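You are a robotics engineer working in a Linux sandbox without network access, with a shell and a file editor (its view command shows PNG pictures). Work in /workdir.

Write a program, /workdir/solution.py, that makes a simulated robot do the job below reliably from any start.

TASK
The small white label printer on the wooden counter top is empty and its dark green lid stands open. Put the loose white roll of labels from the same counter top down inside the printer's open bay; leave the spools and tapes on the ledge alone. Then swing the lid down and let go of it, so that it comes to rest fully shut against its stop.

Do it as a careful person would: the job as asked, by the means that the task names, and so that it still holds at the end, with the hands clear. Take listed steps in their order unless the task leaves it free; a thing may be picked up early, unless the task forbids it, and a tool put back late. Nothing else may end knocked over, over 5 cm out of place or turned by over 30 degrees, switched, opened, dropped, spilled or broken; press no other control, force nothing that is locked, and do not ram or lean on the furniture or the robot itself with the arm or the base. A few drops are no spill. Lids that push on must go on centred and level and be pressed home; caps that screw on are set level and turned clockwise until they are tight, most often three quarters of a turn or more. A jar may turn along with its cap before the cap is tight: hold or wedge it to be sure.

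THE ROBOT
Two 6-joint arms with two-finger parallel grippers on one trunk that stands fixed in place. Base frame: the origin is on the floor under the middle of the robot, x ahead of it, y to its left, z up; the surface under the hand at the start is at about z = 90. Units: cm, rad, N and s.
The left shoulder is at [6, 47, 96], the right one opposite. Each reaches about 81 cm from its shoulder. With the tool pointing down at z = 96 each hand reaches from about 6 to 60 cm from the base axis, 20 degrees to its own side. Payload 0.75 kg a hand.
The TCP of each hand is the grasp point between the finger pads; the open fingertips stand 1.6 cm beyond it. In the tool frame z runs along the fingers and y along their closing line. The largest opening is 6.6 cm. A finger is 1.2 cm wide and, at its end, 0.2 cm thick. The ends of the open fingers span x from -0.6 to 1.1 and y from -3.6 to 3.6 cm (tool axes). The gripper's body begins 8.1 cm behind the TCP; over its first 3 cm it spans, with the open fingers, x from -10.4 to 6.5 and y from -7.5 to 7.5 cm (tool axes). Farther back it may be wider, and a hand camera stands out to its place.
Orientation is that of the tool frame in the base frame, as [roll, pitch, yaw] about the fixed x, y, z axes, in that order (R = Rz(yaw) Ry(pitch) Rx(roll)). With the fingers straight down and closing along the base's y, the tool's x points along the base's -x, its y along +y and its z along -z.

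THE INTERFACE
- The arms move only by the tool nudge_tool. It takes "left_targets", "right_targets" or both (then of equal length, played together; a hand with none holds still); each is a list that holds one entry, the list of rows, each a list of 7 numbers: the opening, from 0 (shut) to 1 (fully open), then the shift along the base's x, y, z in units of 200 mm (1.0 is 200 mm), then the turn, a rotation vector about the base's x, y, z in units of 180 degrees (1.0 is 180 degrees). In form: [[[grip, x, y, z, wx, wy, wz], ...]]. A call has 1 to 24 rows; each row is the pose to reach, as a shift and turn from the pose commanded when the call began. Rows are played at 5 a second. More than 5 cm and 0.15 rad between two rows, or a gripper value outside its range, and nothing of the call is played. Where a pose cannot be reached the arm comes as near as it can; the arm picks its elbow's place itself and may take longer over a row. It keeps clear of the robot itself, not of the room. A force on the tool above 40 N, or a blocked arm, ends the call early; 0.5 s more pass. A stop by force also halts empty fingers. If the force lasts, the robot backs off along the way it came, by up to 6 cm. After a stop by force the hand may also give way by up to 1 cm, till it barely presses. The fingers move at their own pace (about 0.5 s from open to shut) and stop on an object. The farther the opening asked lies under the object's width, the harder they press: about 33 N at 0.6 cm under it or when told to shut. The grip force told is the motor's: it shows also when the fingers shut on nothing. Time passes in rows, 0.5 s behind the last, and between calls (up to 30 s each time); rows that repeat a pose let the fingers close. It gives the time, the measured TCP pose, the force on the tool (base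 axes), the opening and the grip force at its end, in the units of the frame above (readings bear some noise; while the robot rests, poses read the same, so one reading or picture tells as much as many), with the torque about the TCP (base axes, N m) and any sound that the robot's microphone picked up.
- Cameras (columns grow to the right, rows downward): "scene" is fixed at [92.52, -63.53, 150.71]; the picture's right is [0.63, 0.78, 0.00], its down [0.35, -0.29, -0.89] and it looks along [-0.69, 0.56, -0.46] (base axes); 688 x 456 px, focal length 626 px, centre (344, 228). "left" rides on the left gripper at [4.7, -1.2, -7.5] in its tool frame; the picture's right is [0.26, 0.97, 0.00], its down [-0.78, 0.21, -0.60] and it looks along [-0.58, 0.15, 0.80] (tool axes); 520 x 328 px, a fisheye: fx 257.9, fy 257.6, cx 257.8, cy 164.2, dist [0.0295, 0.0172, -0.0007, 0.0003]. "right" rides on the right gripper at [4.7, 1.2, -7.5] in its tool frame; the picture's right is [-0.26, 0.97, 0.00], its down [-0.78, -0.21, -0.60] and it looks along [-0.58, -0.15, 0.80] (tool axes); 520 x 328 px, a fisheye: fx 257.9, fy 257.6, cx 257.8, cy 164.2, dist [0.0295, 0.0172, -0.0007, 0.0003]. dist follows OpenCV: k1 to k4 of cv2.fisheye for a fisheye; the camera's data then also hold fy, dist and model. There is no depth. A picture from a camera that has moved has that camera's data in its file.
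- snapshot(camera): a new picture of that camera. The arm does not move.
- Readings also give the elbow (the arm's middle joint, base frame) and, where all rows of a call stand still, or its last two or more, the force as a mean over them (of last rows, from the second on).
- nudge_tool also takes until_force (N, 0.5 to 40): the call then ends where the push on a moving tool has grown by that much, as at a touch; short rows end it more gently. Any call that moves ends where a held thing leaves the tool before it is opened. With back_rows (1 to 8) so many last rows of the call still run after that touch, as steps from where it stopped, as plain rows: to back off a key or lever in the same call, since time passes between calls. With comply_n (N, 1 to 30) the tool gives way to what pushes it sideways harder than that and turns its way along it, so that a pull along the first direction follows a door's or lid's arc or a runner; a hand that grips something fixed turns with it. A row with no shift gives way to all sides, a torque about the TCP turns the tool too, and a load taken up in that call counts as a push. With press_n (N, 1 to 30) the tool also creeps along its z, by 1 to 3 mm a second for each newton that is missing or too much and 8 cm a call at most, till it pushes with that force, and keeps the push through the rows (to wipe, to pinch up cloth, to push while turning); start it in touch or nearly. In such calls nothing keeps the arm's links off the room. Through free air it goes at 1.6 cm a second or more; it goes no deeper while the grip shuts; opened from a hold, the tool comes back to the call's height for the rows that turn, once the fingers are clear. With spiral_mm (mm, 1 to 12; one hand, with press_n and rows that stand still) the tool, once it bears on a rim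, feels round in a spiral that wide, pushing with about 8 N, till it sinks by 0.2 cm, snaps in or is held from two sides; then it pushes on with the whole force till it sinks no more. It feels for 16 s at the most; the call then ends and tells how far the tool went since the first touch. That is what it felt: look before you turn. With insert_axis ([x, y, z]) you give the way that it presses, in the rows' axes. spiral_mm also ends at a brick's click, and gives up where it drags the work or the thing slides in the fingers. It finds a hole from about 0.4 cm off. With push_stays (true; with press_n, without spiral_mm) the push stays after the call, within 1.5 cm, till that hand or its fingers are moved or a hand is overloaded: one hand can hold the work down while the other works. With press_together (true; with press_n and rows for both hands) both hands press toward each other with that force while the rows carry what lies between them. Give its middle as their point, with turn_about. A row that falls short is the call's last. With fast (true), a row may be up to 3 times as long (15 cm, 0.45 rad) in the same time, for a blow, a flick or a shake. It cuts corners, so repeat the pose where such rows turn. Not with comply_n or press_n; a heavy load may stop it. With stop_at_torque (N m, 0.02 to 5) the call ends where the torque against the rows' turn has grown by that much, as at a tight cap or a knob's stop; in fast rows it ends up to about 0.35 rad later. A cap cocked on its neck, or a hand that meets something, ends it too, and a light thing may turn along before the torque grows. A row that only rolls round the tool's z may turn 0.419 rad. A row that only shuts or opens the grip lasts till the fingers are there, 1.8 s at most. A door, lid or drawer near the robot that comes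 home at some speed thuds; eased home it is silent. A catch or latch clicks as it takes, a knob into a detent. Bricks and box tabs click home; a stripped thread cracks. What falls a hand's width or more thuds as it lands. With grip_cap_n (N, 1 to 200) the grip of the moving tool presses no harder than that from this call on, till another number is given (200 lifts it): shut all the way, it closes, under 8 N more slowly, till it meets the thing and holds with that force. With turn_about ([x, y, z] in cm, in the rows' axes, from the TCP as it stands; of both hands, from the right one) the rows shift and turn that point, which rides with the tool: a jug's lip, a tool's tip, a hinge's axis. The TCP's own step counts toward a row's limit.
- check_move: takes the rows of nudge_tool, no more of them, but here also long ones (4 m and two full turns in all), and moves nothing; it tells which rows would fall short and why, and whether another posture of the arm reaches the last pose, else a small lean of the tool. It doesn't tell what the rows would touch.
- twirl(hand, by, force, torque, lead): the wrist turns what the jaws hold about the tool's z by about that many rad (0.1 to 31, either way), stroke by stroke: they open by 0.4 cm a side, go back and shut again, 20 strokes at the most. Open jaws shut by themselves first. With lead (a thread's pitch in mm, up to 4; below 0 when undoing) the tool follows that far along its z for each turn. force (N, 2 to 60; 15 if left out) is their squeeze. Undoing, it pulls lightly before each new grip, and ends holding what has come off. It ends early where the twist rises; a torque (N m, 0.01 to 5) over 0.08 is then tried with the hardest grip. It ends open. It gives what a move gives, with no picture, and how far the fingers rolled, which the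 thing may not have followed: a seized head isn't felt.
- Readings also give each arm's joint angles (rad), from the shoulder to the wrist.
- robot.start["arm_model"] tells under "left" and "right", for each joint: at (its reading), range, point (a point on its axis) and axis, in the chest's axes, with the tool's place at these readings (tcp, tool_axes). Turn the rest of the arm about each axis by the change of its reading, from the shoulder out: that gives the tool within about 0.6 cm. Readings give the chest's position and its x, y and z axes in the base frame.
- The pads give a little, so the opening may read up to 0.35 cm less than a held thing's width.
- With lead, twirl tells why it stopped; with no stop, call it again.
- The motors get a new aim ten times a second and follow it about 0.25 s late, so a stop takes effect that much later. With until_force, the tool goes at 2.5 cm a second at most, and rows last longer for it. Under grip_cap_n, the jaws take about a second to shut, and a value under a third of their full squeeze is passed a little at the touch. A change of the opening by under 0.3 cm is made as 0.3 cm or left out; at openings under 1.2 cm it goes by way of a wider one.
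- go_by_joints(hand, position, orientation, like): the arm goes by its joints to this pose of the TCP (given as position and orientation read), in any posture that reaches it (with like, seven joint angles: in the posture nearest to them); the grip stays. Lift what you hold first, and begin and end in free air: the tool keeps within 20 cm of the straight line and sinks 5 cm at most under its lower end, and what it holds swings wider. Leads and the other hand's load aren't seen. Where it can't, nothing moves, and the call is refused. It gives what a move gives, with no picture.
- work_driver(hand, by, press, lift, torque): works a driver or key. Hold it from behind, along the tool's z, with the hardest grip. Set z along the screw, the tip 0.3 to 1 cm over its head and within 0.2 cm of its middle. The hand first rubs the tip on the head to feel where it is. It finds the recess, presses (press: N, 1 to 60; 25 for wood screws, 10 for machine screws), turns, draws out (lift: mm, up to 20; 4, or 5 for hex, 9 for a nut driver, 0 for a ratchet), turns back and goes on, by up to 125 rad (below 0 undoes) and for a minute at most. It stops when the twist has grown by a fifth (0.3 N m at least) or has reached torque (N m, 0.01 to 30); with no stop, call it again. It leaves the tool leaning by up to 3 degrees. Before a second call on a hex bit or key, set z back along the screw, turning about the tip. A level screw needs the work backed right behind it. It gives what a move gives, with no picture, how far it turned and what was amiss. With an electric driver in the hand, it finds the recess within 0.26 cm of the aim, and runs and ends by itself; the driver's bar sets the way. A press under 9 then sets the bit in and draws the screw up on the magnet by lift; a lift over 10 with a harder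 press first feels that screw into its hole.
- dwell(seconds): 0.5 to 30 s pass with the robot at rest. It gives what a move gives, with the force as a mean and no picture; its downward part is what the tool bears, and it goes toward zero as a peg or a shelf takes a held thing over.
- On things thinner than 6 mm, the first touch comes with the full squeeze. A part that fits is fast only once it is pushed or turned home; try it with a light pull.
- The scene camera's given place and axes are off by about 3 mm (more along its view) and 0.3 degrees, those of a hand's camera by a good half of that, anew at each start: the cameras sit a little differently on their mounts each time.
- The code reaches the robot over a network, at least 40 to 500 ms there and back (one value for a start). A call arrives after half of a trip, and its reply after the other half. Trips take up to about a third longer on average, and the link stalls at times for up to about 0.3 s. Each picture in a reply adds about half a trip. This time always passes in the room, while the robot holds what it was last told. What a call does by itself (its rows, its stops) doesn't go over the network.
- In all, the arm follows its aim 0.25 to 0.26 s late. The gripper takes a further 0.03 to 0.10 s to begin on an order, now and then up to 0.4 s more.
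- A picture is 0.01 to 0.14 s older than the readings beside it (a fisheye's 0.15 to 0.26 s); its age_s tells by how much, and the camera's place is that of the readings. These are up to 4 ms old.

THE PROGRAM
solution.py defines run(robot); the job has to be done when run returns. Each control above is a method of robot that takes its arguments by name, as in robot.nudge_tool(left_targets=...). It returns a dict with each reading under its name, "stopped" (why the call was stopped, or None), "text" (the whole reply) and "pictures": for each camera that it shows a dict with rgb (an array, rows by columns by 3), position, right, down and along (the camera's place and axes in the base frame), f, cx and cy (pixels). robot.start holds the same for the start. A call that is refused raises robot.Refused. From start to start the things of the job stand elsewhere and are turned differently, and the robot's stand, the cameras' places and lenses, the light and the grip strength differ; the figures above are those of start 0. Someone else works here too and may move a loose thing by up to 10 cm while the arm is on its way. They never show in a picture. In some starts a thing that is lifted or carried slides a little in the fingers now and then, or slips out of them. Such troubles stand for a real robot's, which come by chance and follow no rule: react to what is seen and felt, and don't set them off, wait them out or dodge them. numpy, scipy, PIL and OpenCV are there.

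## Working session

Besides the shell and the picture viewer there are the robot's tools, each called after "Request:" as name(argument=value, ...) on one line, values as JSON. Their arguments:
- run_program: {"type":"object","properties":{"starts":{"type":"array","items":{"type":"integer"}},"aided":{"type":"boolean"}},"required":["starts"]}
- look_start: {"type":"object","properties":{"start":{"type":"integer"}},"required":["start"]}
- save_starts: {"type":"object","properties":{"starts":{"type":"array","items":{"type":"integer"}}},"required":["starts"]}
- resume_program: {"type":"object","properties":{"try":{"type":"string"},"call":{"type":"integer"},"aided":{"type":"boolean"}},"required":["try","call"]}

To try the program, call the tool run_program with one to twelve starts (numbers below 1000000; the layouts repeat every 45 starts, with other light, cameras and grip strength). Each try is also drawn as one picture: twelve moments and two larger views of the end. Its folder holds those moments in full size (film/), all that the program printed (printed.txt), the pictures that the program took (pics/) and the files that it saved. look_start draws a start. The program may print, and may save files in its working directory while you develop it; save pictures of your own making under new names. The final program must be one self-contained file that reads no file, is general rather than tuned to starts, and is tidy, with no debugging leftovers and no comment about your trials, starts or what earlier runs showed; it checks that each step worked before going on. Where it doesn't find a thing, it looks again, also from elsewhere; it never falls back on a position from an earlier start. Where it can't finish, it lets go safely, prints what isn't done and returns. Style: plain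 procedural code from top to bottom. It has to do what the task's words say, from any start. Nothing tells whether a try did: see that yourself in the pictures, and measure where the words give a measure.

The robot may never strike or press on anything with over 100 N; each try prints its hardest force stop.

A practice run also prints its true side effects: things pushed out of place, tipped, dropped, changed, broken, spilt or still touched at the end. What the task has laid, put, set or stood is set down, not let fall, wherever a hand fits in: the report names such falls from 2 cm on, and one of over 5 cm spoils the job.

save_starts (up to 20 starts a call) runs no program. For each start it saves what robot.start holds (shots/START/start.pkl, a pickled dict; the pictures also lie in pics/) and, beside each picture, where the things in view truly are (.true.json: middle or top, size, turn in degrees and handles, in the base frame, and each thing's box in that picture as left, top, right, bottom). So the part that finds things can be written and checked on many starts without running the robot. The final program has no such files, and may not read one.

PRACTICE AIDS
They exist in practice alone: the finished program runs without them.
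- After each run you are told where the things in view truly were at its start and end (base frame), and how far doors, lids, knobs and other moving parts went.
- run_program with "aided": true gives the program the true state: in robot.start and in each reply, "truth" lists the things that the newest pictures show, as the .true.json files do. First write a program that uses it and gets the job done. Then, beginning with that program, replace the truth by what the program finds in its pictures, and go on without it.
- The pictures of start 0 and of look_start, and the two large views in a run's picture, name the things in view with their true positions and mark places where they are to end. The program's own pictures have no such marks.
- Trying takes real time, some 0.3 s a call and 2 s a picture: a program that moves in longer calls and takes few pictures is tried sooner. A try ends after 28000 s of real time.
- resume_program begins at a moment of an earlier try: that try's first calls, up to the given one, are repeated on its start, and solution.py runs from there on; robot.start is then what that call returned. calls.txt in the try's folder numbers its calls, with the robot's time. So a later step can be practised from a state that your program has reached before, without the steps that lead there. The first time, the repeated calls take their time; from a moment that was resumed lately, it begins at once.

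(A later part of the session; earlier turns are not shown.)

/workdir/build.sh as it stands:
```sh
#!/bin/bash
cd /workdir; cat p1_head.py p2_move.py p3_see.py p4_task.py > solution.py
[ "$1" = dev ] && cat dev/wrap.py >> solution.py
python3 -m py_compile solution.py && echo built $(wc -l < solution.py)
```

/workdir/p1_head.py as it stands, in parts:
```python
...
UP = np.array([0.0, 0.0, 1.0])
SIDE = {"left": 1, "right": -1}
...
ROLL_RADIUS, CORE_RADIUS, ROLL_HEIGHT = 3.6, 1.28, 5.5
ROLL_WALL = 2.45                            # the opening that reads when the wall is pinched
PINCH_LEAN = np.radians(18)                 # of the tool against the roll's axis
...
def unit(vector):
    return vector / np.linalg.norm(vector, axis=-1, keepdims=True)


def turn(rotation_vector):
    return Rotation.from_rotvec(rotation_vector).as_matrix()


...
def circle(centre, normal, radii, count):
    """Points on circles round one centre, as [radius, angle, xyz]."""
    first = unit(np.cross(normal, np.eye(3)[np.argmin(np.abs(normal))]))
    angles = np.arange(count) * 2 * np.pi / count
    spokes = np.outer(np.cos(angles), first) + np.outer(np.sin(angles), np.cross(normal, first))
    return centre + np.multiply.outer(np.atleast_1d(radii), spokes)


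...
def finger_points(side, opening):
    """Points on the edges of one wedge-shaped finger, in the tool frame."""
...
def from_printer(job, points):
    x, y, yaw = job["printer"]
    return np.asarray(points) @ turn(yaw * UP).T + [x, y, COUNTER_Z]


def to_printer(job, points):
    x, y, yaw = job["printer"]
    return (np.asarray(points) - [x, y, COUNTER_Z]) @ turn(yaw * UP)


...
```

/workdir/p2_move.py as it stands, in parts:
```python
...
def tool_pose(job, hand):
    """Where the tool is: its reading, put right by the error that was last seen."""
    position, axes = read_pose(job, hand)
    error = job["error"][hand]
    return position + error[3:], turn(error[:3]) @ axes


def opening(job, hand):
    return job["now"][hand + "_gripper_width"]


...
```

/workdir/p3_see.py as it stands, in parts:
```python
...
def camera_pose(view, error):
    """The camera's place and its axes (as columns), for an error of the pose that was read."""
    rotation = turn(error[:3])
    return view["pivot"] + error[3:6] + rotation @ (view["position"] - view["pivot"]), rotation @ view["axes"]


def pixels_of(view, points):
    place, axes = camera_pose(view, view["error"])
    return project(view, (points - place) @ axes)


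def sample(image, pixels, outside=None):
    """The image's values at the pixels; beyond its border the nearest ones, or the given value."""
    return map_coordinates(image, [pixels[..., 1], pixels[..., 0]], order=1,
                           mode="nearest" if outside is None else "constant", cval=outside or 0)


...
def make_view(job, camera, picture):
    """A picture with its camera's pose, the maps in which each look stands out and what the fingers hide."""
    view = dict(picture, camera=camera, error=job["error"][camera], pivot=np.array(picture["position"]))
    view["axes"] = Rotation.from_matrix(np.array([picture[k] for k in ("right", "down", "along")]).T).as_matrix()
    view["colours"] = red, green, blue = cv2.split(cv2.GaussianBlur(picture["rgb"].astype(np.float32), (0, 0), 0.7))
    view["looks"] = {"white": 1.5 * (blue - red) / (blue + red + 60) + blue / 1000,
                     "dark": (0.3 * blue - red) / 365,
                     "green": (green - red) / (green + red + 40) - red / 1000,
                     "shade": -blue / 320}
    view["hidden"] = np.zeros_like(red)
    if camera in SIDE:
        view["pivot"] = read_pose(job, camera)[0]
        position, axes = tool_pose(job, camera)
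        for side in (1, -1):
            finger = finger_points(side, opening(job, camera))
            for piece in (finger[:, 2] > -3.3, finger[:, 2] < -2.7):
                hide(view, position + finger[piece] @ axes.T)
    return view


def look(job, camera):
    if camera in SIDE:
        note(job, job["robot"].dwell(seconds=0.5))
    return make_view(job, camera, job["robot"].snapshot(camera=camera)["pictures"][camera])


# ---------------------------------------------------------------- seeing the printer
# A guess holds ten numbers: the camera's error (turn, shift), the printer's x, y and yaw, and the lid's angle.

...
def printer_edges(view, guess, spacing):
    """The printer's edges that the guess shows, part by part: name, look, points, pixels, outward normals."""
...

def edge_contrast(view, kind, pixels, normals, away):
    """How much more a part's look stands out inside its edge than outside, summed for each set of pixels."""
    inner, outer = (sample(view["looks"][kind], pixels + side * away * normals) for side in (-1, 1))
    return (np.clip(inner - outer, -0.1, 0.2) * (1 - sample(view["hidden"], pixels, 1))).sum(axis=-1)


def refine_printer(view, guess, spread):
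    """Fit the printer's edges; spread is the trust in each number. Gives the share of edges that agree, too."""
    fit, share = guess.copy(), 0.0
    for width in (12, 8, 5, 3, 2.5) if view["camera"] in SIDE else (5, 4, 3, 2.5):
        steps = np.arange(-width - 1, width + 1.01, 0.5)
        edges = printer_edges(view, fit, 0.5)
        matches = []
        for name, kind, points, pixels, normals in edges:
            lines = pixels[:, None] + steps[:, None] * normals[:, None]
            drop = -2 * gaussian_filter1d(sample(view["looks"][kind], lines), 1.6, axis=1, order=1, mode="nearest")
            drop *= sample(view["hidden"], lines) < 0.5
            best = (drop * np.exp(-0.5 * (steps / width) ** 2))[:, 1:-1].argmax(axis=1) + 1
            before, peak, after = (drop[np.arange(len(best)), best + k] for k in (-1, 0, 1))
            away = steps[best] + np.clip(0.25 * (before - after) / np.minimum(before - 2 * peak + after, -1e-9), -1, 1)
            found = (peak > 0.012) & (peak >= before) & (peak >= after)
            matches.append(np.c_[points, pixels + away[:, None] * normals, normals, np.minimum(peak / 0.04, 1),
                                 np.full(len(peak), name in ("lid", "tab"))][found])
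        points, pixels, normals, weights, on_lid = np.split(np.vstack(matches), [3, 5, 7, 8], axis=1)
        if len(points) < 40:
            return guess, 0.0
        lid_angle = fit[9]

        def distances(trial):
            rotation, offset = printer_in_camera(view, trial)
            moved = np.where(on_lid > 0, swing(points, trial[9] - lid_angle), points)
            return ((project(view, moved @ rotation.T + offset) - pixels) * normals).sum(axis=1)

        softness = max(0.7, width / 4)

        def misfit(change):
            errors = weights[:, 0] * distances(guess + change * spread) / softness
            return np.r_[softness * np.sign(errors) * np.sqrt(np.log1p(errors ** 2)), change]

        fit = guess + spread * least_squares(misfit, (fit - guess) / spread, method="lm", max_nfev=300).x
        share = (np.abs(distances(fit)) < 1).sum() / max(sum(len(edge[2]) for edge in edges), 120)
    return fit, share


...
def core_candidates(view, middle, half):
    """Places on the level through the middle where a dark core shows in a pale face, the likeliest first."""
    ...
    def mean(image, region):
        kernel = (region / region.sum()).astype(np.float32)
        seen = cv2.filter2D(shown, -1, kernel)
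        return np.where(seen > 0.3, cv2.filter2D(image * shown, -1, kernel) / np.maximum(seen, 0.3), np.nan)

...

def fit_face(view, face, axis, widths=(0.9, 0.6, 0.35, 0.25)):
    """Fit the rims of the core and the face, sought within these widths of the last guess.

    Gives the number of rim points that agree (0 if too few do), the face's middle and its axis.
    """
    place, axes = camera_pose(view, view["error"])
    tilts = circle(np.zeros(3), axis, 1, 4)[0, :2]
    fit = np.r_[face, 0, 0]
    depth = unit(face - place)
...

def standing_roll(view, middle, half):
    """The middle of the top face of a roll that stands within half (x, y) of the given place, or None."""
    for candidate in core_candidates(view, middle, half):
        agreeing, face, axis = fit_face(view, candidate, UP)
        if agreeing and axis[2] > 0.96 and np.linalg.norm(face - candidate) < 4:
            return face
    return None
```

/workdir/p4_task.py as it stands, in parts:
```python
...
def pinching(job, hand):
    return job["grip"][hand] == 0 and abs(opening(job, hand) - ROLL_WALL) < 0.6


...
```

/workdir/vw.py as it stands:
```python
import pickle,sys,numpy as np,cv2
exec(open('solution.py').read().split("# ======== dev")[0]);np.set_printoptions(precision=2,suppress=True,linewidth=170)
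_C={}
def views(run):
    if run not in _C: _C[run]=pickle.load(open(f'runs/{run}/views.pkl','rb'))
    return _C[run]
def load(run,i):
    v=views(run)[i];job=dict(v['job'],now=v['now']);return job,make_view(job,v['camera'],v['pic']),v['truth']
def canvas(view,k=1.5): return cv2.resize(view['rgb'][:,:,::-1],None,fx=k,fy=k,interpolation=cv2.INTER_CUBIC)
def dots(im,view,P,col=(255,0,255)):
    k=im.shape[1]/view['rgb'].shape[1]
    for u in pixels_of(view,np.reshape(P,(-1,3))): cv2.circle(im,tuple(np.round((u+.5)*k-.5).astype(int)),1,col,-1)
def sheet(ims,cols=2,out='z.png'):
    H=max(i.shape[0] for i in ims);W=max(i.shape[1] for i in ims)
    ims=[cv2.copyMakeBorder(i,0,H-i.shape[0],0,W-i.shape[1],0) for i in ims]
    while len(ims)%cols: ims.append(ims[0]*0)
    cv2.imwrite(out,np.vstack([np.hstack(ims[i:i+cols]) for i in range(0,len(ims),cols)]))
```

View /workdir/z.png

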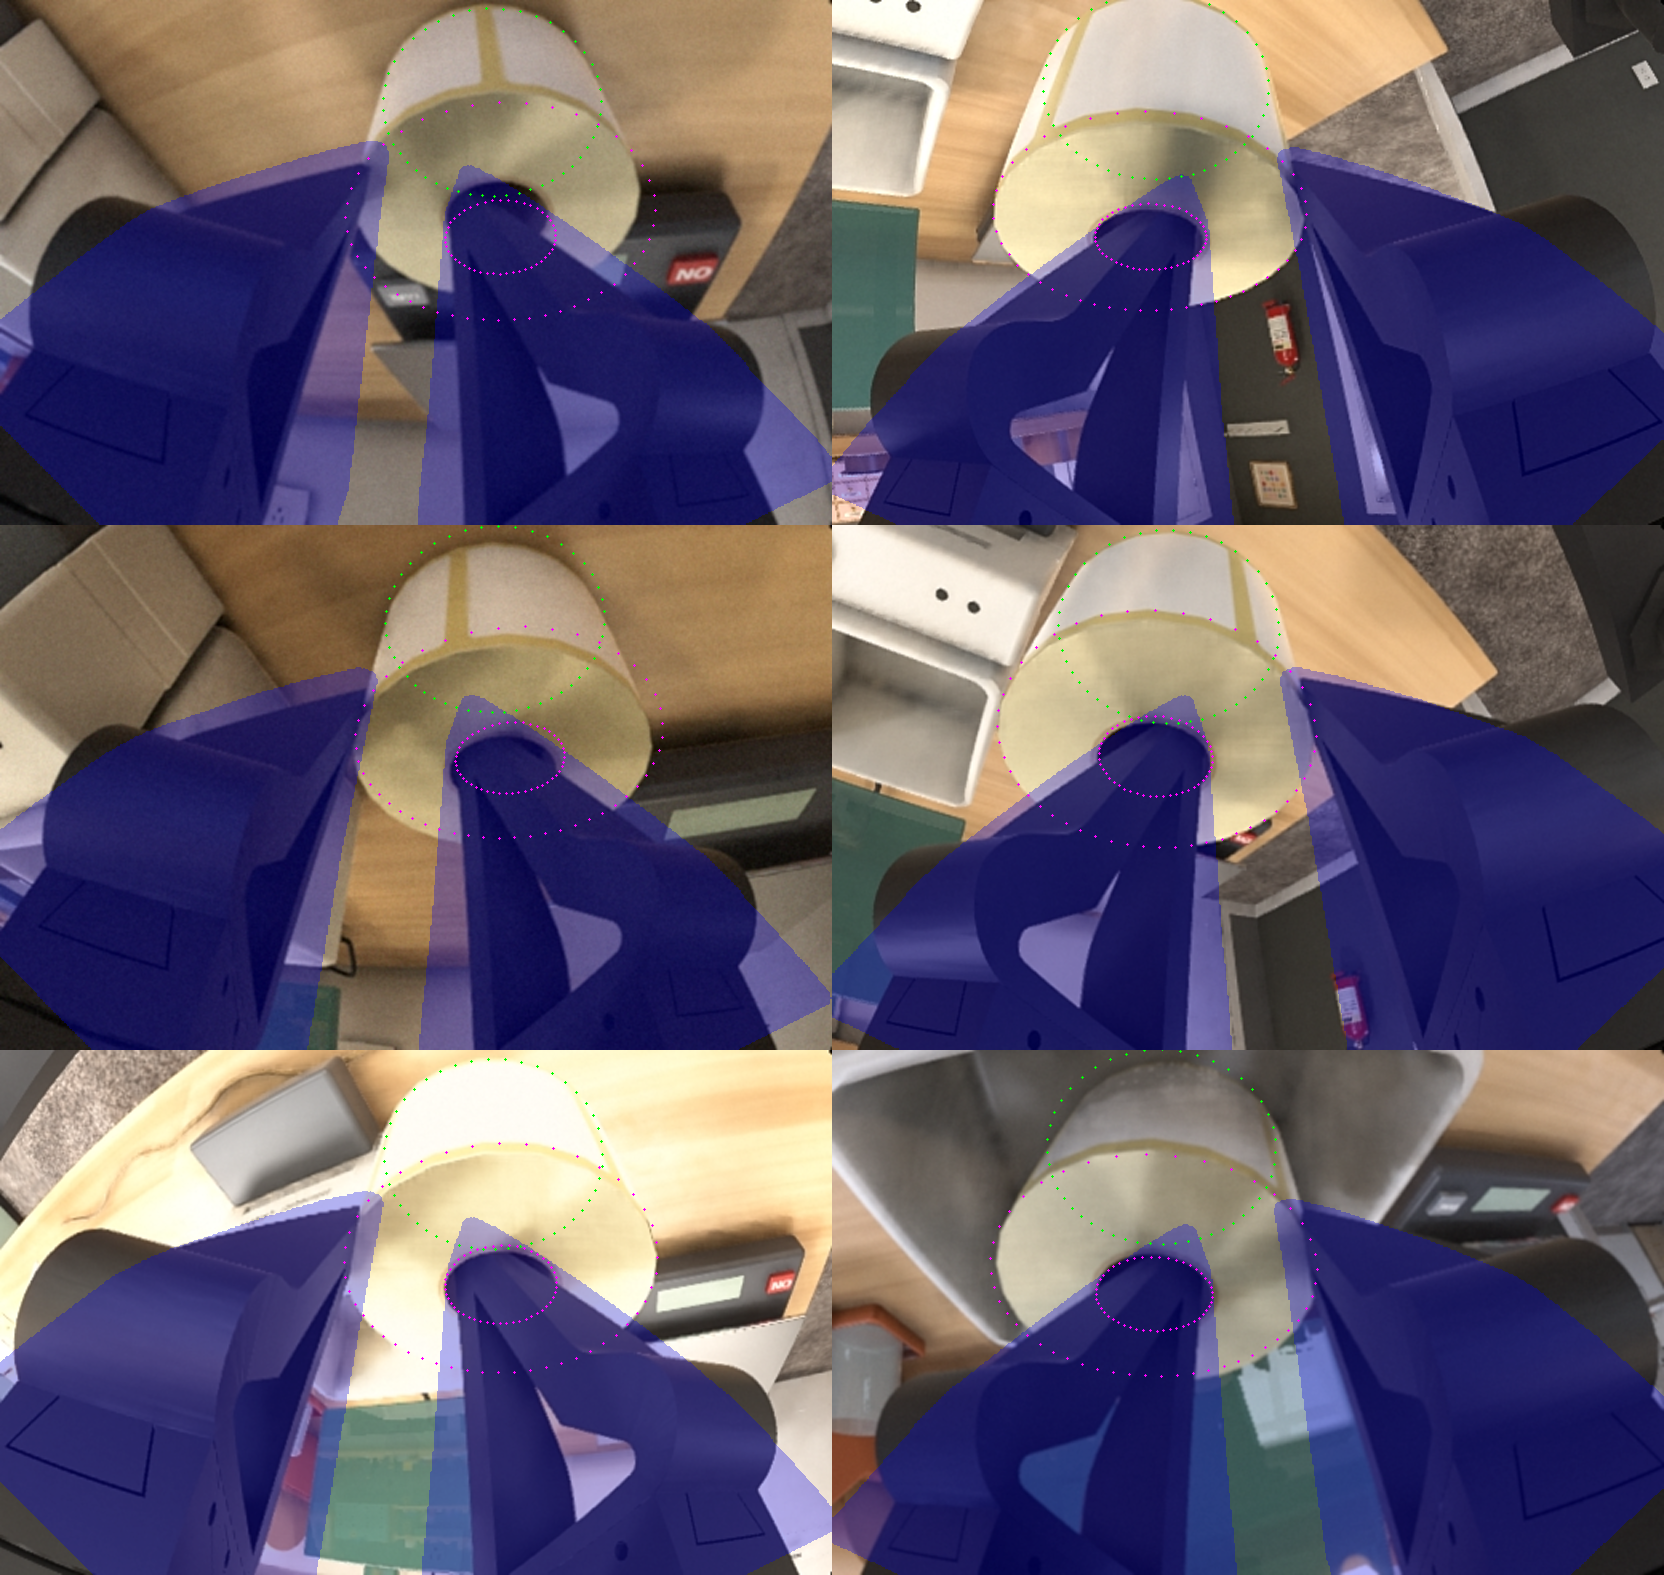

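```bash
cd /workdir && cp p3_see.py dev/p3_old.py && python3 - <<'EOF'
s=open('p3_see.py').read()
# shared edge helpers
s=s.replace('''            finger = finger_points(side, opening(job, camera))
''','''            finger = finger_points(side, opening(job, camera))
            if side == SIDE[camera] and pinching(job, camera):
                finger = finger[finger[:, 2] < 0.1]
''')
a=s.index("def edge_contrast(");b=s.index("def refine_printer(")
contrast=s[a:b];s=s[:a]+s[b:]
s=s.replace('''# ---------------------------------------------------------------- seeing the printer
''',contrast+'''def find_edges(view, kind, pixels, normals, width):
    """Seek along the normals, within about width pixels, where a look ends (with no look, where the colour changes).

    Gives the pixels found and their weights; a weight is 0 where there is no edge.
    """
    steps = np.arange(-width - 1, width + 1.01, 0.5)
    lines = pixels[:, None] + steps[:, None] * normals[:, None]
    drops = [-2 * gaussian_filter1d(sample(image, lines), 1.6, axis=1, order=1, mode="nearest")
             for image in ([view["looks"][kind]] if kind else view["colours"])]
    drop = (drops[0] if kind else np.linalg.norm(drops, axis=0) / 200) * (sample(view["hidden"], lines) < 0.5)
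    best = (drop * np.exp(-0.5 * (steps / width) ** 2))[:, 1:-1].argmax(axis=1) + 1
    before, peak, after = (drop[np.arange(len(best)), best + k] for k in (-1, 0, 1))
    away = steps[best] + np.clip(0.25 * (before - after) / np.minimum(before - 2 * peak + after, -1e-9), -1, 1)
    found = (peak > 0.012) & (peak >= before) & (peak >= after)
    return pixels + away[:, None] * normals, found * np.minimum(peak / 0.04, 1)


def tempered(errors, softness):
    """Errors for a least-squares fit, with those far beyond softness counting little."""
    return softness * np.sign(errors) * np.sqrt(np.log1p((errors / softness) ** 2))


# ---------------------------------------------------------------- seeing the printer
''')
a=s.index("        steps = np.arange(-width - 1, width + 1.01, 0.5)\n        edges = printer_edges");b=s.index("        points, pixels, normals, weights, on_lid")
s=s[:a]+'''        edges = printer_edges(view, fit, 0.5)
        matches = []
        for name, kind, points, pixels, normals in edges:
            pixels, weights = find_edges(view, kind, pixels, normals, width)
            matches.append(np.c_[points, pixels, normals, weights, np.full(len(points), name in ("lid", "tab"))][weights > 0])
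'''+s[b:]
s=s.replace('''        softness = max(0.7, width / 4)

        def misfit(change):
            errors = weights[:, 0] * distances(guess + change * spread) / softness
            return np.r_[softness * np.sign(errors) * np.sqrt(np.log1p(errors ** 2)), change]
''','''        def misfit(change):
            return np.r_[tempered(weights[:, 0] * distances(guess + change * spread), max(0.7, width / 4)), change]
''')
a=s.index("def fit_face(")
s=s[:a]+'''def roll_edges(view, middle, axis, count):
    """The roll's edges that the view shows, as (look, points, pixels, outward normals) for each look."""
    eye = camera_pose(view, view["error"])[0] - middle
    axis = axis if eye @ axis > 0 else -axis
    spokes = circle(np.zeros(3), axis, 1, count)[0]
    near = ROLL_RADIUS * spokes[spokes @ eye > ROLL_RADIUS + 0.1 * np.linalg.norm(eye)]
    far = ROLL_RADIUS * spokes[spokes @ eye < ROLL_RADIUS]
    white = [(near + end * LABEL_HALF * axis, np.cross(axis, near), end * axis) for end in (1, -1)]
    level = eye - (eye @ axis) * axis
    if len(near):
        for side in (1, -1):
            flank = turn(side * np.arccos(ROLL_RADIUS / np.linalg.norm(level)) * axis) @ unit(level)
            white.append((ROLL_RADIUS * flank + np.outer(np.linspace(-0.9, 0.9, count // 4), LABEL_HALF * axis), axis, flank))
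    lines = {"white": white}
    face = axis * ROLL_HEIGHT / 2
    if unit(eye - face) @ axis > 0.15:
        lines["shade"] = [(face + CORE_RADIUS * spokes, np.cross(axis, spokes), spokes)]
        lines[None] = [(face + far, np.cross(axis, far), far)]
    edges = []
    for kind, pieces in lines.items():
        points, along, outward = (np.vstack([np.broadcast_to(piece[k], piece[0].shape) for piece in pieces]) for k in range(3))
        pixels, ahead, outside = (pixels_of(view, middle + points + 0.01 * step) for step in (0, along, outward))
        normals = unit((ahead - pixels)[:, ::-1] * [1, -1] + 1e-12)
        normals *= np.sign(((outside - pixels) * normals).sum(axis=1, keepdims=True))
        shown = sample(view["hidden"], pixels, 1) < 0.5
        edges.append((kind, middle + points[shown], pixels[shown], normals[shown]))
    return edges


def fit_roll(view, middle, axis, widths=(0.9, 0.6, 0.35, 0.2, 0.15)):
    """Fit the roll's edges, sought within these widths of the last fit.

    Gives the share of the edges that agree, the roll's middle and its axis.
    """
    start, start_axis = middle, axis
    sight = middle - camera_pose(view, view["error"])[0]
    scale = view["f"] / (np.linalg.norm(sight) - 2)
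    trust = 0.3 if view["camera"] in SIDE else 5
    for width in widths:
        edges = roll_edges(view, middle, axis, 48)
        matches = [np.c_[(points, normals, *find_edges(view, kind, pixels, normals, max(2.5, width * scale)))]
                   for kind, points, pixels, normals in edges]
        points, normals, pixels, weights = np.split(np.vstack(matches), [3, 5, 7], axis=1)
        if np.count_nonzero(weights) < 20:
            return 0, start, start_axis
        tilts = circle(np.zeros(3), axis, 1, 4)[0, :2]

        def distances(change):
            moved = middle + change[:3] + (points - middle) @ turn(change[3:] @ tilts).T
            return ((pixels_of(view, moved) - pixels) * normals).sum(axis=1)

        def misfit(change):
            return np.r_[tempered(weights[:, 0] * distances(change), max(0.6, width * scale / 5)),
                         trust * (middle + change[:3] - start) @ unit(sight),
                         3 * (turn(change[3:] @ tilts) @ axis - start_axis)]

        change = least_squares(misfit, np.zeros(5), method="lm", max_nfev=200).x
        share = ((np.abs(distances(change)) < 0.6 + 0.04 * scale) * weights[:, 0]).sum() / max(len(points), 50)
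        middle, axis = middle + change[:3], turn(change[3:] @ tilts) @ axis
    return share, middle, axis
'''+s[s.index("\n\ndef standing_roll("):]
a=s.index("        agreeing, face, axis = fit_face")
s=s[:a]+'''        share, middle, axis = fit_roll(view, candidate - UP * ROLL_HEIGHT / 2, UP)
        face = middle + axis * ROLL_HEIGHT / 2
        if share > 0.5 and axis[2] > 0.96 and np.linalg.norm(face - candidate) < 4:
            return face
    return None


'''
open('p3_see.py','w').write(s)
h=open('p1_head.py').read()
h=h.replace("ROLL_WALL = 2.45 ","LABEL_HALF = 2.5                            # half the width of the white labels on the roll's side\nROLL_WALL = 2.45 ")
open('p1_head.py','w').write(h)
EOF
./build.sh dev
cat > t4.py <<'EOF'
exec(open('vw.py').read())
import glob,re
for d in sorted(glob.glob('runs/009*')+glob.glob('runs/010*')):
    r=d[5:];L=open(d+'/dbg.txt').read().split('\n')
    for a,b in zip(L,L[1:]):
        if ' held ' in b and 'look' in a:
            i=int(a.split('look')[1].split()[0]);job,v,T=load(r,i);h=v['camera'];p,R=tool_pose(job,h);face,axis=job['held'];out=[]
            for slid in (0,0.5,1.0):
                n,m,ax=fit_roll(v,p+R@(face-(slid+2.75)*axis),R@axis);f=(m+2.75*ax-p)@R
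                out.append(f'{n:.2f} {f[2]:5.2f} {(ax@R)[0]:5.2f}')
                if slid==0: e=np.array(T['label roll']['centre'])-(np.array(T['label printer lid']['pivot'])-[6,0,9.3])-to_printer(job,m) if 'label roll' in T and 'label printer lid' in T else '';tl=(round(np.degrees(np.arccos(ax[2]))),T.get('label roll',{}).get('tilt'));f0=f
            print(r[4:].ljust(8),f'{i:2d} {face[2]:5.2f} |',' | '.join(out),f0[:2],e,tl)
EOF
time python3 t4.py
```

```text
built 1032
start2   10  0.12 | 0.92  0.14 -0.28 | 0.86  0.14 -0.28 | 0.86  0.13 -0.28 [-0.07  2.2 ] [-0.07 -0.19  0.16] (2, 0)
start2   11  0.16 | 0.89  0.19 -0.22 | 0.89  0.19 -0.22 | 0.91  0.19 -0.22 [-0.14  2.27] [-0.08 -0.13  0.19] (5, 3)
start2   12  0.16 | 0.91  0.18 -0.21 | 0.83  0.19 -0.21 | 0.83  0.18 -0.21 [-0.14  2.24] [ 0.21 -0.04  0.08] (3, 2)
start2   17 -0.03 | 0.75 -0.01 -0.39 | 0.81 -0.01 -0.39 | 0.77 -0.02 -0.39 [ 0.2 -1.9] [-0.17 -0.14 -0.09] (2, 0)
start2   18 -0.05 | 0.85 -0.06 -0.39 | 0.79 -0.06 -0.39 | 0.84 -0.07 -0.39 [ 0.23 -1.91] [-0.18 -0.04 -0.19] (3, 2)
start2   19 -0.08 | 0.82 -0.07 -0.38 | 0.81 -0.07 -0.38 | 0.79 -0.07 -0.38 [ 0.24 -1.93] [-0.26  0.03 -0.18] (15, 14)
start2   20 -0.07 | 0.71 -0.03 -0.37 | 0.67 -0.04 -0.37 | 0.71 -0.02 -0.37 [ 0.25 -1.95] [-0.09  0.13  0.04] (22, 20)
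start2   21 -0.05 | 0.45  0.10 -0.30 | 0.48  0.17 -0.31 | 0.45  0.22 -0.32 [ 0.07 -2.02] [-0.67  0.27 -0.05] (17, 12)
start3   10  0.23 | 0.77  0.28 -0.31 | 0.87  0.29 -0.31 | 0.85  0.29 -0.31 [0.06 2.06] [ 0.04 -0.21 -0.02] (1, 0)
start3   11  0.31 | 0.84  1.23 -0.29 | 0.84  1.22 -0.29 | 0.87  1.22 -0.29 [0.18 2.09] [-0.01 -0.23 -0.09] (1, 1)
start3   12  0.80 | 0.79  1.21 -0.29 | 0.76  1.23 -0.29 | 0.74  1.22 -0.29 [0.21 2.11] [-0.1  -0.39  0.01] (10, 10)
start3   17  0.24 | 0.87  0.25 -0.44 | 0.80  0.25 -0.44 | 0.78  0.25 -0.44 [ 0.35 -2.22] [-0.08 -0.26  0.02] (2, 0)
start3   18  0.20 | 0.80  0.32 -0.39 | 0.67  0.33 -0.39 | 0.77  0.33 -0.39 [ 0.3  -2.25] [-0.07 -0.27  0.03] (7, 5)
start3   19  0.29 | 0.84  0.30 -0.39 | 0.81  0.31 -0.39 | 0.84  0.31 -0.39 [ 0.33 -2.22] [-0.15 -0.13  0.05] (18, 16)
start3   20  0.29 | 0.78  0.31 -0.39 | 0.75  0.31 -0.39 | 0.79  0.31 -0.39 [ 0.31 -2.29] [ 0.09 -0.1   0.1 ] (21, 20)
start3   21  0.26 | 0.68  0.28 -0.36 | 0.69  0.28 -0.36 | 0.70  0.28 -0.36 [ 0.33 -2.26] [ 0.13 -0.16  0.06] (13, 12)
start6    6  0.17 | 0.84  0.14 -0.27 | 0.79  0.14 -0.27 | 0.79  0.14 -0.27 [0.01 2.2 ] [ 0.   -0.11 -0.15] (2, 1)
start6    7  0.15 | 0.66  0.10 -0.26 | 0.67  0.10 -0.26 | 0.68  0.09 -0.26 [-0.01  2.2 ] [ 0.03 -0.18 -0.22] (2, 2)
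start6   14  0.06 | 0.51  0.35 -0.25 | 0.54  0.16 -0.27 | 0.66  0.08 -0.28 [-0.09  2.16] [-0.17  0.08  0.05] (4, 1)
start6   15  0.15 | 0.52  0.35 -0.24 | 0.46  0.31 -0.24 | 0.41  0.12 -0.27 [-0.11  2.15] [-0.1   0.1   0.08] (4, 1)
start6   16  0.08 | 0.69  0.14 -0.26 | 0.67  0.14 -0.26 | 0.61  0.16 -0.26 [-0.02  2.12] [ 0.07 -0.08 -0.12] (2, 3)
start6   17  0.14 | 0.84  0.12 -0.26 | 0.77  0.13 -0.26 | 0.78  0.12 -0.26 [-0.02  2.12] [ 0.02 -0.01 -0.16] (29, 29)
start6   18  0.11 | 0.55  0.35 -0.23 | 0.63  0.13 -0.26 | 0.56  0.40 -0.23 [-0.11  2.15] [-0.14  0.09 -0.05] (24, 21)
start7   10  0.33 | 0.87  0.45 -0.29 | 0.84  0.45 -0.29 | 0.90  0.44 -0.29 [-0.01  2.32] [-0.14 -0.09  0.02] (2, 0)
start7   11  0.43 | 0.90  0.45 -0.29 | 0.90  0.45 -0.29 | 0.82  0.45 -0.29 [0.01 2.3 ] [-0.03 -0.12 -0.  ] (2, 1)
start7   12  0.45 | 0.76  0.49 -0.29 | 0.77  0.49 -0.29 | 0.77  0.50 -0.29 [-0.04  2.29] [-0.1 -0.1  0.1] (2, 3)
start7   13  0.54 | 0.82  0.46 -0.29 | 0.80  0.45 -0.29 | 0.75  0.46 -0.29 [-0.02  2.32] [ 0.19 -0.04 -0.3 ] (17, 16)
start7   14  0.44 | 0.71  0.52 -0.24 | 0.72  0.52 -0.24 | 0.69  0.52 -0.24 [-0.01  2.26] [ 0.14 -0.01 -0.12] (11, 10)
start8    7  0.32 | 0.82  0.27 -0.28 | 0.82  0.28 -0.28 | 0.90  0.27 -0.28 [0.25 1.96] [ 0.45 -0.06 -0.01] (2, 0)
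start8    8  0.31 | 0.83  0.26 -0.28 | 0.87  0.26 -0.28 | 0.80  0.26 -0.28 [0.23 1.93] [ 0.52 -0.09 -0.04] (1, 0)
start8    9  0.27 | 0.81  0.32 -0.28 | 0.93  0.31 -0.28 | 0.85  0.31 -0.28 [0.24 1.93] [ 0.32 -0.22  0.03] (4, 3)
start8   14  0.40 | 0.90  0.18 -0.26 | 0.87  0.18 -0.26 | 0.92  0.18 -0.26 [ 0.36 -2.07] [ 0.05  0.3  -0.2 ] (3, 3)
start8   15  0.21 | 0.89  0.16 -0.26 | 0.86  0.17 -0.26 | 0.93  0.17 -0.26 [ 0.39 -2.04] [ 0.08  0.27 -0.3 ] (3, 3)
start8   16  0.17 | 0.88  0.17 -0.26 | 0.77  0.17 -0.25 | 0.88  0.17 -0.25 [ 0.37 -2.05] [ 0.09  0.19 -0.3 ] (3, 4)
start8   17 -0.49 | 0.81  0.18 -0.25 | 0.83  0.17 -0.25 | 0.81  0.17 -0.25 [ 0.37 -2.07] [-0.06  0.01 -0.26] (12, 12)
start8   18  0.16 | 0.60  0.19 -0.25 | 0.63  0.19 -0.25 | 0.63  0.19 -0.25 [ 0.38 -2.06] [-0.02 -0.02 -0.25] (2, 3)
start9    6  0.23 | 0.80  0.17 -0.27 | 0.82  0.18 -0.27 | 0.83  0.17 -0.27 [0.12 1.9 ] [ 0.11  0.06 -0.19] (2, 1)
start9    7  0.18 | 0.86  0.12 -0.27 | 0.85  0.13 -0.27 | 0.88  0.13 -0.27 [0.1  1.89] [ 0.19  0.07 -0.2 ] (2, 1)
start9    8  0.15 | 0.80  0.15 -0.26 | 0.81  0.16 -0.26 | 0.80  0.16 -0.26 [0.1  1.94] [ 0.15  0.06 -0.18] (2, 3)
start9    9  0.17 | 0.79  0.17 -0.23 | 0.77  0.17 -0.23 | 0.75  0.16 -0.23 [0.07 1.89] [-0.04  0.01 -0.24] (29, 28)
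start9   10  0.19 | 0.76  0.15 -0.23 | 0.75  0.15 -0.23 | 0.78  0.15 -0.23 [0.04 1.88] [ 0.03  0.06 -0.28] (20, 20)
start10   6  0.18 | 0.79  0.09 -0.27 | 0.79  0.09 -0.27 | 0.76  0.10 -0.27 [0.33 2.15] [-0.02 -0.27 -0.21] (3, 1)
start10   7  0.03 | 0.82  0.89 -0.26 | 0.84  0.89 -0.26 | 0.78  0.89 -0.26 [0.31 2.21] [-0.05 -0.26 -0.25] (3, 2)
start10   8  0.95 | 0.84  0.86 -0.26 | 0.83  0.85 -0.26 | 0.84  0.87 -0.26 [0.29 2.17] [ 0.05 -0.27 -0.22] (0, 1)
start10  13  0.35 | 0.84  0.32 -0.32 | 0.79  0.32 -0.32 | 0.86  0.32 -0.32 [ 0.26 -2.15] [-0.06  0.08 -0.39] (1, 1)
start10  14  0.33 | 0.85  0.28 -0.32 | 0.89  0.29 -0.32 | 0.89  0.29 -0.32 [ 0.25 -2.15] [-0.08  0.14 -0.38] (1, 0)
start10  15  0.29 | 0.86  0.31 -0.31 | 0.81  0.30 -0.32 | 0.81  0.31 -0.31 [ 0.24 -2.17] [-0.07  0.21 -0.42] (3, 4)
start10  16  0.30 | 0.76  0.30 -0.27 | 0.75  0.30 -0.27 | 0.77  0.30 -0.27 [ 0.24 -2.15] [ 0.01  0.04 -0.07] (10, 9)
start10  17  0.30 | 0.59  0.32 -0.27 | 0.58  0.33 -0.27 | 0.57  0.33 -0.27 [ 0.24 -2.18] [ 0.12 -0.07 -0.21] (2, 3)
start11   6  0.23 | 0.83  0.18 -0.29 | 0.83  0.18 -0.29 | 0.82  0.18 -0.29 [0.21 2.03] [ 0.04  0.01 -0.09] (2, 1)
start11  13  0.27 | 0.86  0.18 -0.29 | 0.87  0.18 -0.29 | 0.81  0.18 -0.29 [0.21 2.05] [ 0.08  0.04 -0.08] (2, 1)
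start11  14  0.21 | 0.81  0.15 -0.28 | 0.80  0.15 -0.28 | 0.81  0.15 -0.28 [0.22 2.02] [ 0.15  0.1  -0.07] (3, 1)
start11  15  0.21 | 0.63  0.17 -0.27 | 0.65  0.17 -0.27 | 0.68  0.17 -0.27 [0.21 2.  ] [ 0.11  0.11 -0.13] (1, 3)
start11  16  0.21 | 0.70  0.17 -0.27 | 0.74  0.16 -0.27 | 0.75  0.17 -0.27 [0.18 2.03] [-0.05 -0.1  -0.04] (11, 10)
start11  17  0.18 | 0.56  0.21 -0.26 | 0.56  0.27 -0.19 | 0.50  0.27 -0.25 [0.18 2.09] [-0.16 -0.17 -0.01] (2, 3)
start13  10  0.21 | 0.72  0.21 -0.29 | 0.73  0.21 -0.29 | 0.69  0.20 -0.29 [0.17 2.07] [-0.09 -0.05  0.11] (1, 0)
start13  11  0.23 | 0.68  0.22 -0.29 | 0.72  0.23 -0.29 | 0.67  0.22 -0.28 [0.18 2.1 ] [-0.04 -0.12  0.09] (1, 1)
start13  12  0.25 | 0.73  0.32 -0.20 | 0.75  0.30 -0.20 | 0.73  0.31 -0.20 [0.24 2.11] [ 0.03 -0.09  0.18] (6, 5)
start13  17  0.51 | 0.85  0.40 -0.43 | 0.78  0.40 -0.42 | 0.83  0.40 -0.42 [ 0.47 -2.18] [-0.09 -0.3  -0.14] (2, 1)
start13  18  0.40 | 0.86  0.51 -0.33 | 0.85  0.51 -0.33 | 0.83  0.52 -0.33 [ 0.45 -2.32] [-0.17 -0.21 -0.1 ] (10, 9)
start13  25  0.27 | 0.68  0.27 -0.29 | 0.66  0.27 -0.29 | 0.73  0.27 -0.29 [0.22 2.11] [-0.02 -0.15  0.17] (2, 0)
start13  26  0.29 | 0.71  0.27 -0.29 | 0.68  0.26 -0.29 | 0.72  0.27 -0.29 [0.22 2.08] [-0.01 -0.09  0.08] (2, 1)
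start13  27  0.28 | 0.65  0.26 -0.29 | 0.74  0.26 -0.28 | 0.71  0.27 -0.28 [0.2  2.09] [ 0.06 -0.16  0.12] (2, 3)
start13  32  0.61 | 0.79  0.46 -0.43 | 0.70  0.46 -0.42 | 0.79  0.46 -0.43 [ 0.45 -2.16] [-0.11 -0.24 -0.15] (2, 1)
start13  33  0.48 | 0.71  0.57 -0.35 | 0.67  0.56 -0.36 | 0.67  0.58 -0.36 [ 0.44 -2.28] [-0.22 -0.25 -0.11] (8, 7)
start13  34  0.53 | 0.72  0.57 -0.36 | 0.81  0.57 -0.36 | 0.80  0.57 -0.36 [ 0.45 -2.24] [-0.22 -0.15 -0.05] (18, 18)
start13  35  0.54 | 0.72  0.59 -0.36 | 0.72  0.58 -0.36 | 0.71  0.58 -0.36 [ 0.42 -2.28] [-0.09 -0.19  0.09] (21, 21)
start13  36  0.55 | 0.63  0.65 -0.35 | 0.61  0.63 -0.35 | 0.61  0.61 -0.35 [ 0.37 -2.31] [-0.11 -0.13  0.08] (14, 13)
start15  10  0.32 | 0.80  0.20 -0.30 | 0.88  0.20 -0.29 | 0.91  0.20 -0.29 [ 0.36 -2.03] [-0.13 -0.08 -0.03] (1, 1)
start15  11  0.20 | 0.83  0.17 -0.30 | 0.88  0.16 -0.30 | 0.87  0.16 -0.30 [ 0.37 -2.05] [-0.08 -0.13 -0.  ] (3, 2)
start15  12  0.18 | 0.89  0.20 -0.29 | 0.82  0.21 -0.29 | 0.82  0.20 -0.29 [ 0.4  -2.02] [-0.05 -0.11 -0.01] (10, 10)
start15  13  0.23 | 0.77  0.16 -0.29 | 0.77  0.17 -0.29 | 0.77  0.17 -0.29 [ 0.39 -2.07] [ 0.02 -0.05 -0.03] (9, 8)
start15  14  0.13 | 0.61  0.18 -0.29 | 0.65  0.18 -0.29 | 0.67  0.18 -0.29 [ 0.4  -2.05] [ 0.09  0.02 -0.  ] (2, 3)
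start27   6  0.21 | 0.78  0.24 -0.27 | 0.78  0.24 -0.27 | 0.76  0.24 -0.28 [0.06 2.22] [-0.01 -0.03  0.01] (2, 1)
start27   7  0.25 | 0.75  0.23 -0.28 | 0.81  0.23 -0.28 | 0.74  0.23 -0.28 [0.07 2.21] [ 0.09 -0.04 -0.04] (2, 1)
start27   8  0.26 | 0.84  0.22 -0.28 | 0.82  0.22 -0.28 | 0.85  0.22 -0.28 [0.05 2.2 ] [ 0.11 -0.1  -0.05] (1, 3)
start27  13  0.13 | 0.64 -0.12 -0.33 | 0.72 -0.12 -0.34 | 0.79 -0.11 -0.34 [ 0.34 -1.92] [ 0.14 -0.12  0.13] (3, 1)
start27  14 -0.10 | 0.79 -0.16 -0.34 | 0.73 -0.16 -0.34 | 0.80 -0.17 -0.34 [ 0.36 -1.88] [ 0.18 -0.13  0.07] (3, 2)
start27  15 -0.13 | 0.70 -0.16 -0.33 | 0.65 -0.14 -0.33 | 0.67 -0.17 -0.33 [ 0.35 -1.93] [0.13 0.11 0.06] (14, 12)
start27  16 -0.12 | 0.70 -0.15 -0.33 | 0.65 -0.14 -0.33 | 0.65 -0.15 -0.33 [ 0.36 -1.97] [ 0.23 -0.01 -0.12] (22, 21)
start27  17 -0.14 | 0.57  0.06 -0.19 | 0.60 -0.07 -0.22 | 0.53  0.02 -0.19 [ 0.34 -2.04] [-0.14  0.08  0.01] (23, 20)
real	0m10.097s
user	0m9.967s
sys	0m0.264s
```

```bash
cd /workdir && cat >> vw.py <<'EOF'
def show_fit(v,m,ax,k=1.6,width=3):
    im=canvas(v,k)
    for kind,P,px,nr in roll_edges(v,m,ax,48):
        q,w=find_edges(v,kind,px,nr,width)
        for u,u2,ww in zip(px,q,w):
            cv2.circle(im,tuple(np.round((u+.5)*k-.5).astype(int)),1,(255,0,255),-1)
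            if ww>0: cv2.circle(im,tuple(np.round((u2+.5)*k-.5).astype(int)),2,(0,int(255*ww),255-int(255*ww)),1)
    return im
EOF
cat > tmp1.py <<'EOF'
exec(open('vw.py').read())
ims=[]
for r,i in (('009_start2',21),('009_start6',14),('009_start6',18),('010_start27',17)):
    job,v,T=load(r,i);h=v['camera'];p,R=tool_pose(job,h);face,axis=job['held']
    n,m,ax=fit_roll(v,p+R@(face-2.75*axis),R@axis);im=show_fit(v,m,ax,3,5);x=330 if h=='right' else 520
    ims.append(im[:750,x-100:x+800])
sheet(ims)
EOF
python3 tmp1.py
```

```text
(no output)
```

View /workdir/z.png

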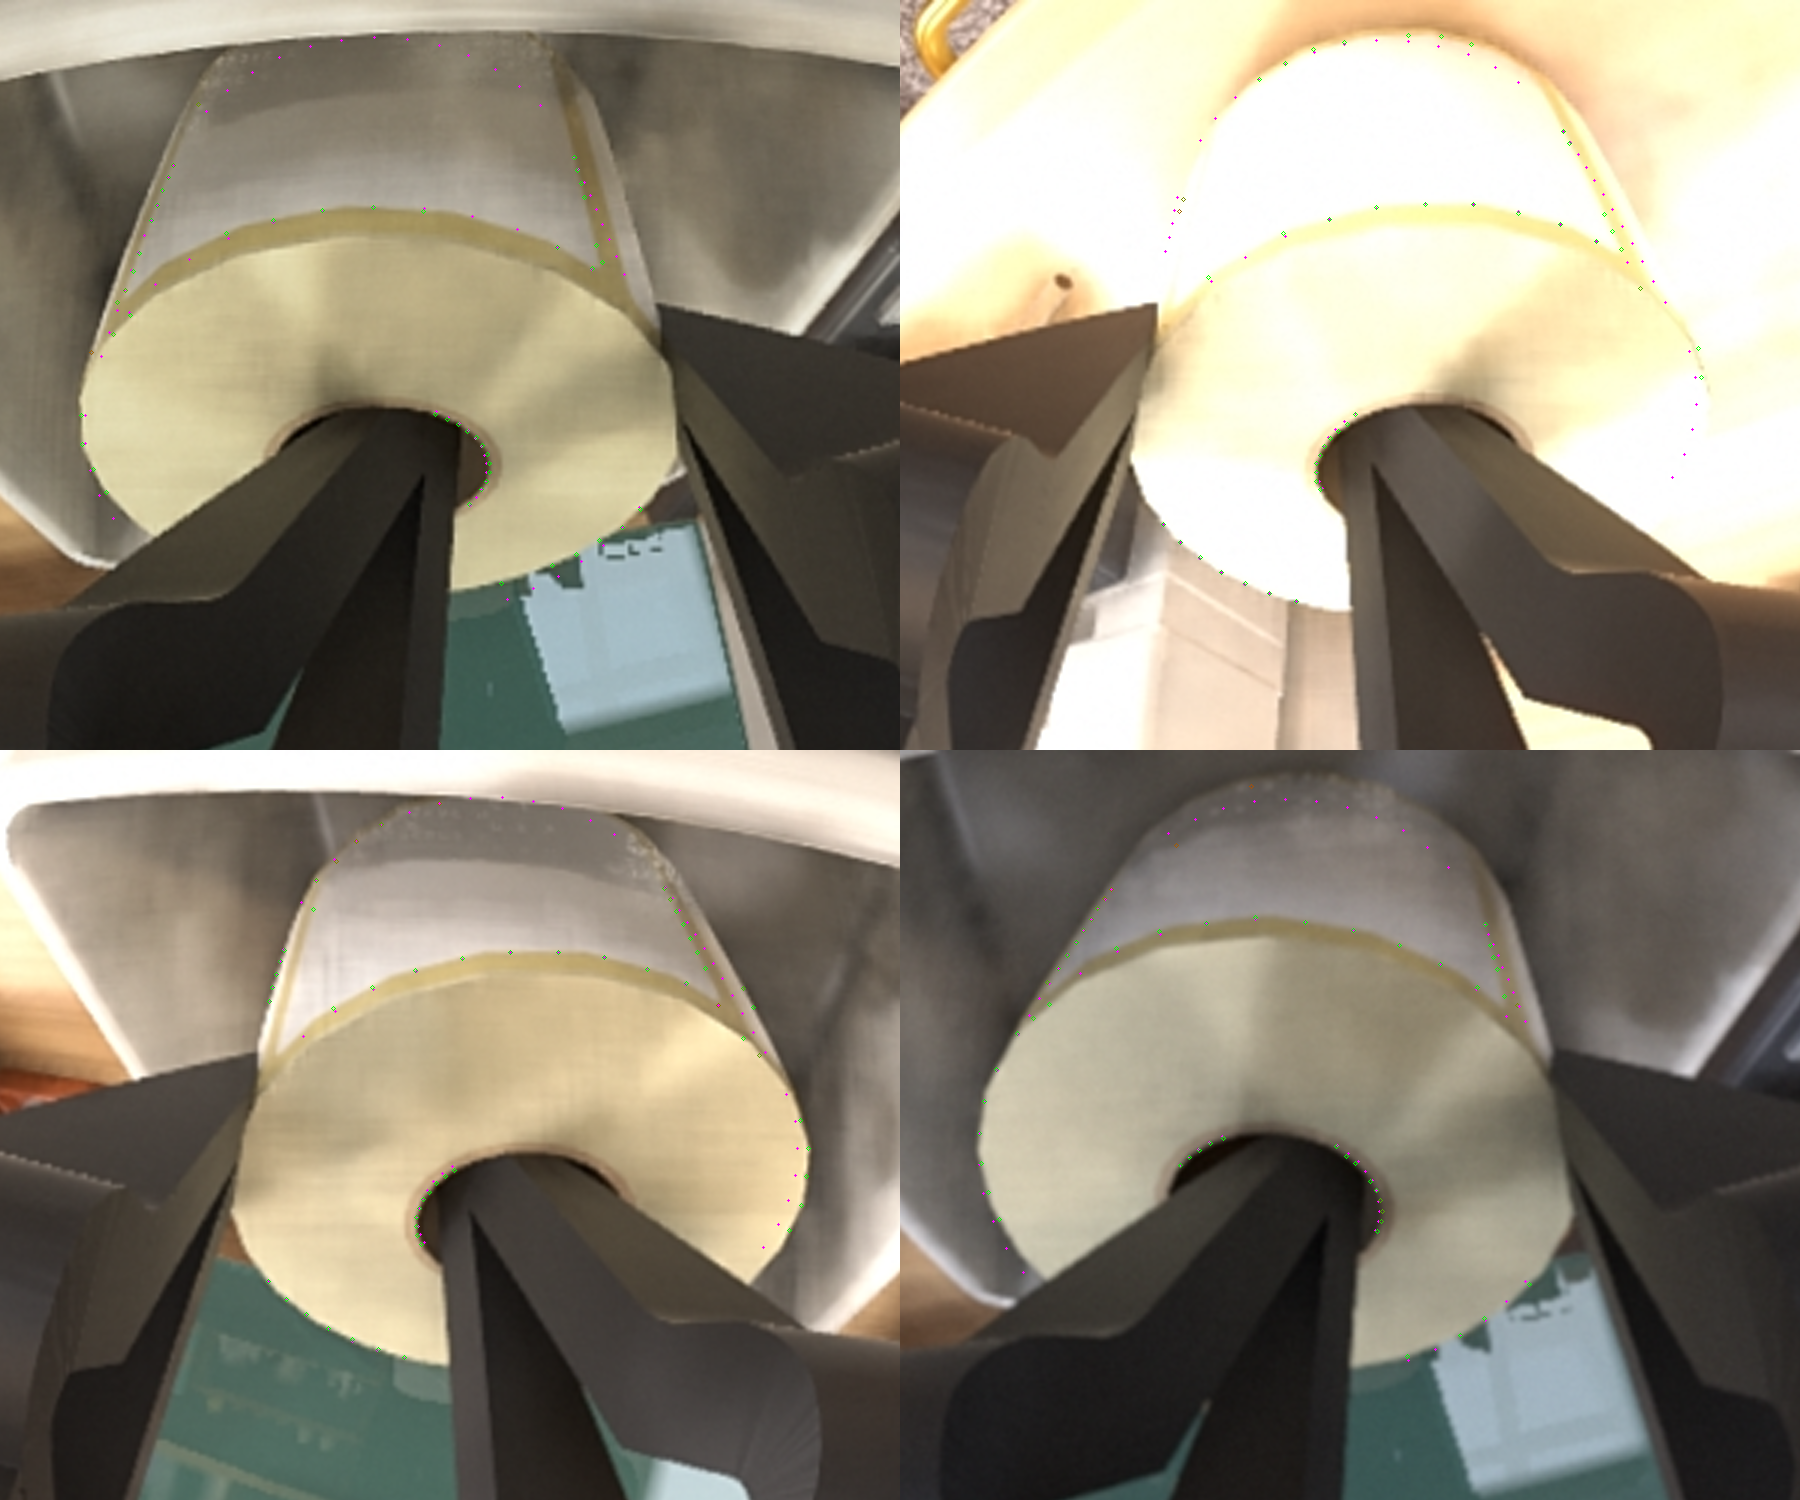

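```bash
cd /workdir && python3 - <<'EOF'
s=open('p3_see.py').read()
s=s.replace("np.linspace(-0.9, 0.9, count // 4)","np.linspace(-0.85, 0.85, count // 12)")
s=s.replace("edges = roll_edges(view, middle, axis, 48)","edges = roll_edges(view, middle, axis, 84)").replace("max(len(points), 50)","max(len(points), 70)").replace("np.count_nonzero(weights) < 20","np.count_nonzero(weights) < 25")
open('p3_see.py','w').write(s)
EOF
./build.sh dev
cat > t4.py <<'EOF'
exec(open('vw.py').read())
import glob,re
E=[];S=[]
for d in sorted(glob.glob('runs/009*')+glob.glob('runs/010*')):
    r=d[5:];L=open(d+'/dbg.txt').read().split('\n')
    for a,b in zip(L,L[1:]):
        if ' held ' in b and 'look' in a:
            i=int(a.split('look')[1].split()[0]);job,v,T=load(r,i);h=v['camera'];p,R=tool_pose(job,h);face,axis=job['held'];out=[];F=[]
            for slid in (0,0.5,1.0):
                n,m,ax=fit_roll(v,p+R@(face-(slid+2.75)*axis),R@axis);f=(m+2.75*ax-p)@R
                out.append(f'{n:.2f} {f[2]:5.2f} {(ax@R)[0]:5.2f}');F.append([n,f[2],(ax@R)[0]])
            F=np.array(F);S.append(F[:,0].max())
            if F[:,0].min()<.62 or np.ptp(F[:,1])>.08 or np.ptp(F[:,2])>.025: print(r[4:].ljust(8),f'{i:2d} {face[2]:5.2f} |',' | '.join(out))
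        if 'standing_roll' in b and 'look' in a or 'roll_in_bay' in b and 'register' in a:
            if 'register' in a: continue
            i=int(a.split('look')[1].split()[0]);job,v,T=load(r,i)
            if 'label roll' not in T: continue
            old=b.split('standing_roll')[1].strip()
            if old=='None': continue
            old=np.array(old.strip('[]').split(),float);c=core_candidates(v,np.r_[old[:2],95.5],(2.5,2.5))
            n,m,ax=fit_roll(v,c[0]-2.75*UP,UP);f=m+2.75*ax;t=np.array(T['label roll']['centre'])+[0,0,2.75]
            off=0 if 'label printer lid' not in T else from_printer(job,[0,0,0])-(np.array(T['label printer lid']['pivot'])-[6,0,9.3])
            E.append([v['camera']=='scene',np.linalg.norm(f-camera_pose(v,v['error'])[0]),n,np.degrees(np.arccos(ax[2])),*(f-old),*(f-t-off),*(old-t-off)])
print('held shares',np.percentile(S,[0,5,50]));E=np.array(E)
for nm,m in (('scene',E[:,0]==1),('far',(E[:,0]==0)&(E[:,1]>16)),('mid',(E[:,0]==0)&(E[:,1]<=16)&(E[:,1]>12)),('near',E[:,1]<=12)):
    e=E[m];print(nm,m.sum(),'share min/med',e[:,2].min().round(2),np.median(e[:,2]).round(2),'tilt max',e[:,3].max().round(1),'new-old',e[:,4:7].mean(0),e[:,4:7].std(0),'new-true',e[:,7:10].mean(0),e[:,7:10].std(0),'old-true',e[:,10:].mean(0),e[:,10:].std(0))
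EOF
time python3 t4.py
```

```text
built 1032
start27  17 -0.14 | 0.72 -0.01 -0.22 | 0.59 -0.01 -0.23 | 0.69 -0.01 -0.22
held shares [0.66 0.71 0.86]
scene 18 share min/med 0.61 0.75 tilt max 3.0 new-old [0.15 0.11 0.09] [0.29 0.31 0.26] new-true [ 0.09 -0.01  0.05] [0.09 0.11 0.03] old-true [-0.06 -0.12 -0.04] [0.3  0.33 0.26]
far 27 share min/med 0.57 0.77 tilt max 2.2 new-old [-0.1   0.02  0.11] [0.06 0.07 0.09] new-true [-0.13  0.06  0.11] [0.26 0.25 0.3 ] old-true [-0.03  0.04 -0.  ] [0.22 0.22 0.34]
mid 21 share min/med 0.72 0.83 tilt max 1.6 new-old [-0.06 -0.    0.07] [0.02 0.03 0.02] new-true [-0.1   0.01  0.16] [0.13 0.12 0.13] old-true [-0.04  0.01  0.09] [0.13 0.12 0.12]
near 21 share min/med 0.74 0.83 tilt max 1.6 new-old [-0.06 -0.    0.05] [0.02 0.03 0.02] new-true [-0.12  0.01  0.15] [0.13 0.11 0.13] old-true [-0.06  0.01  0.09] [0.13 0.11 0.13]
real	0m14.344s
user	0m14.283s
sys	0m0.214s
```

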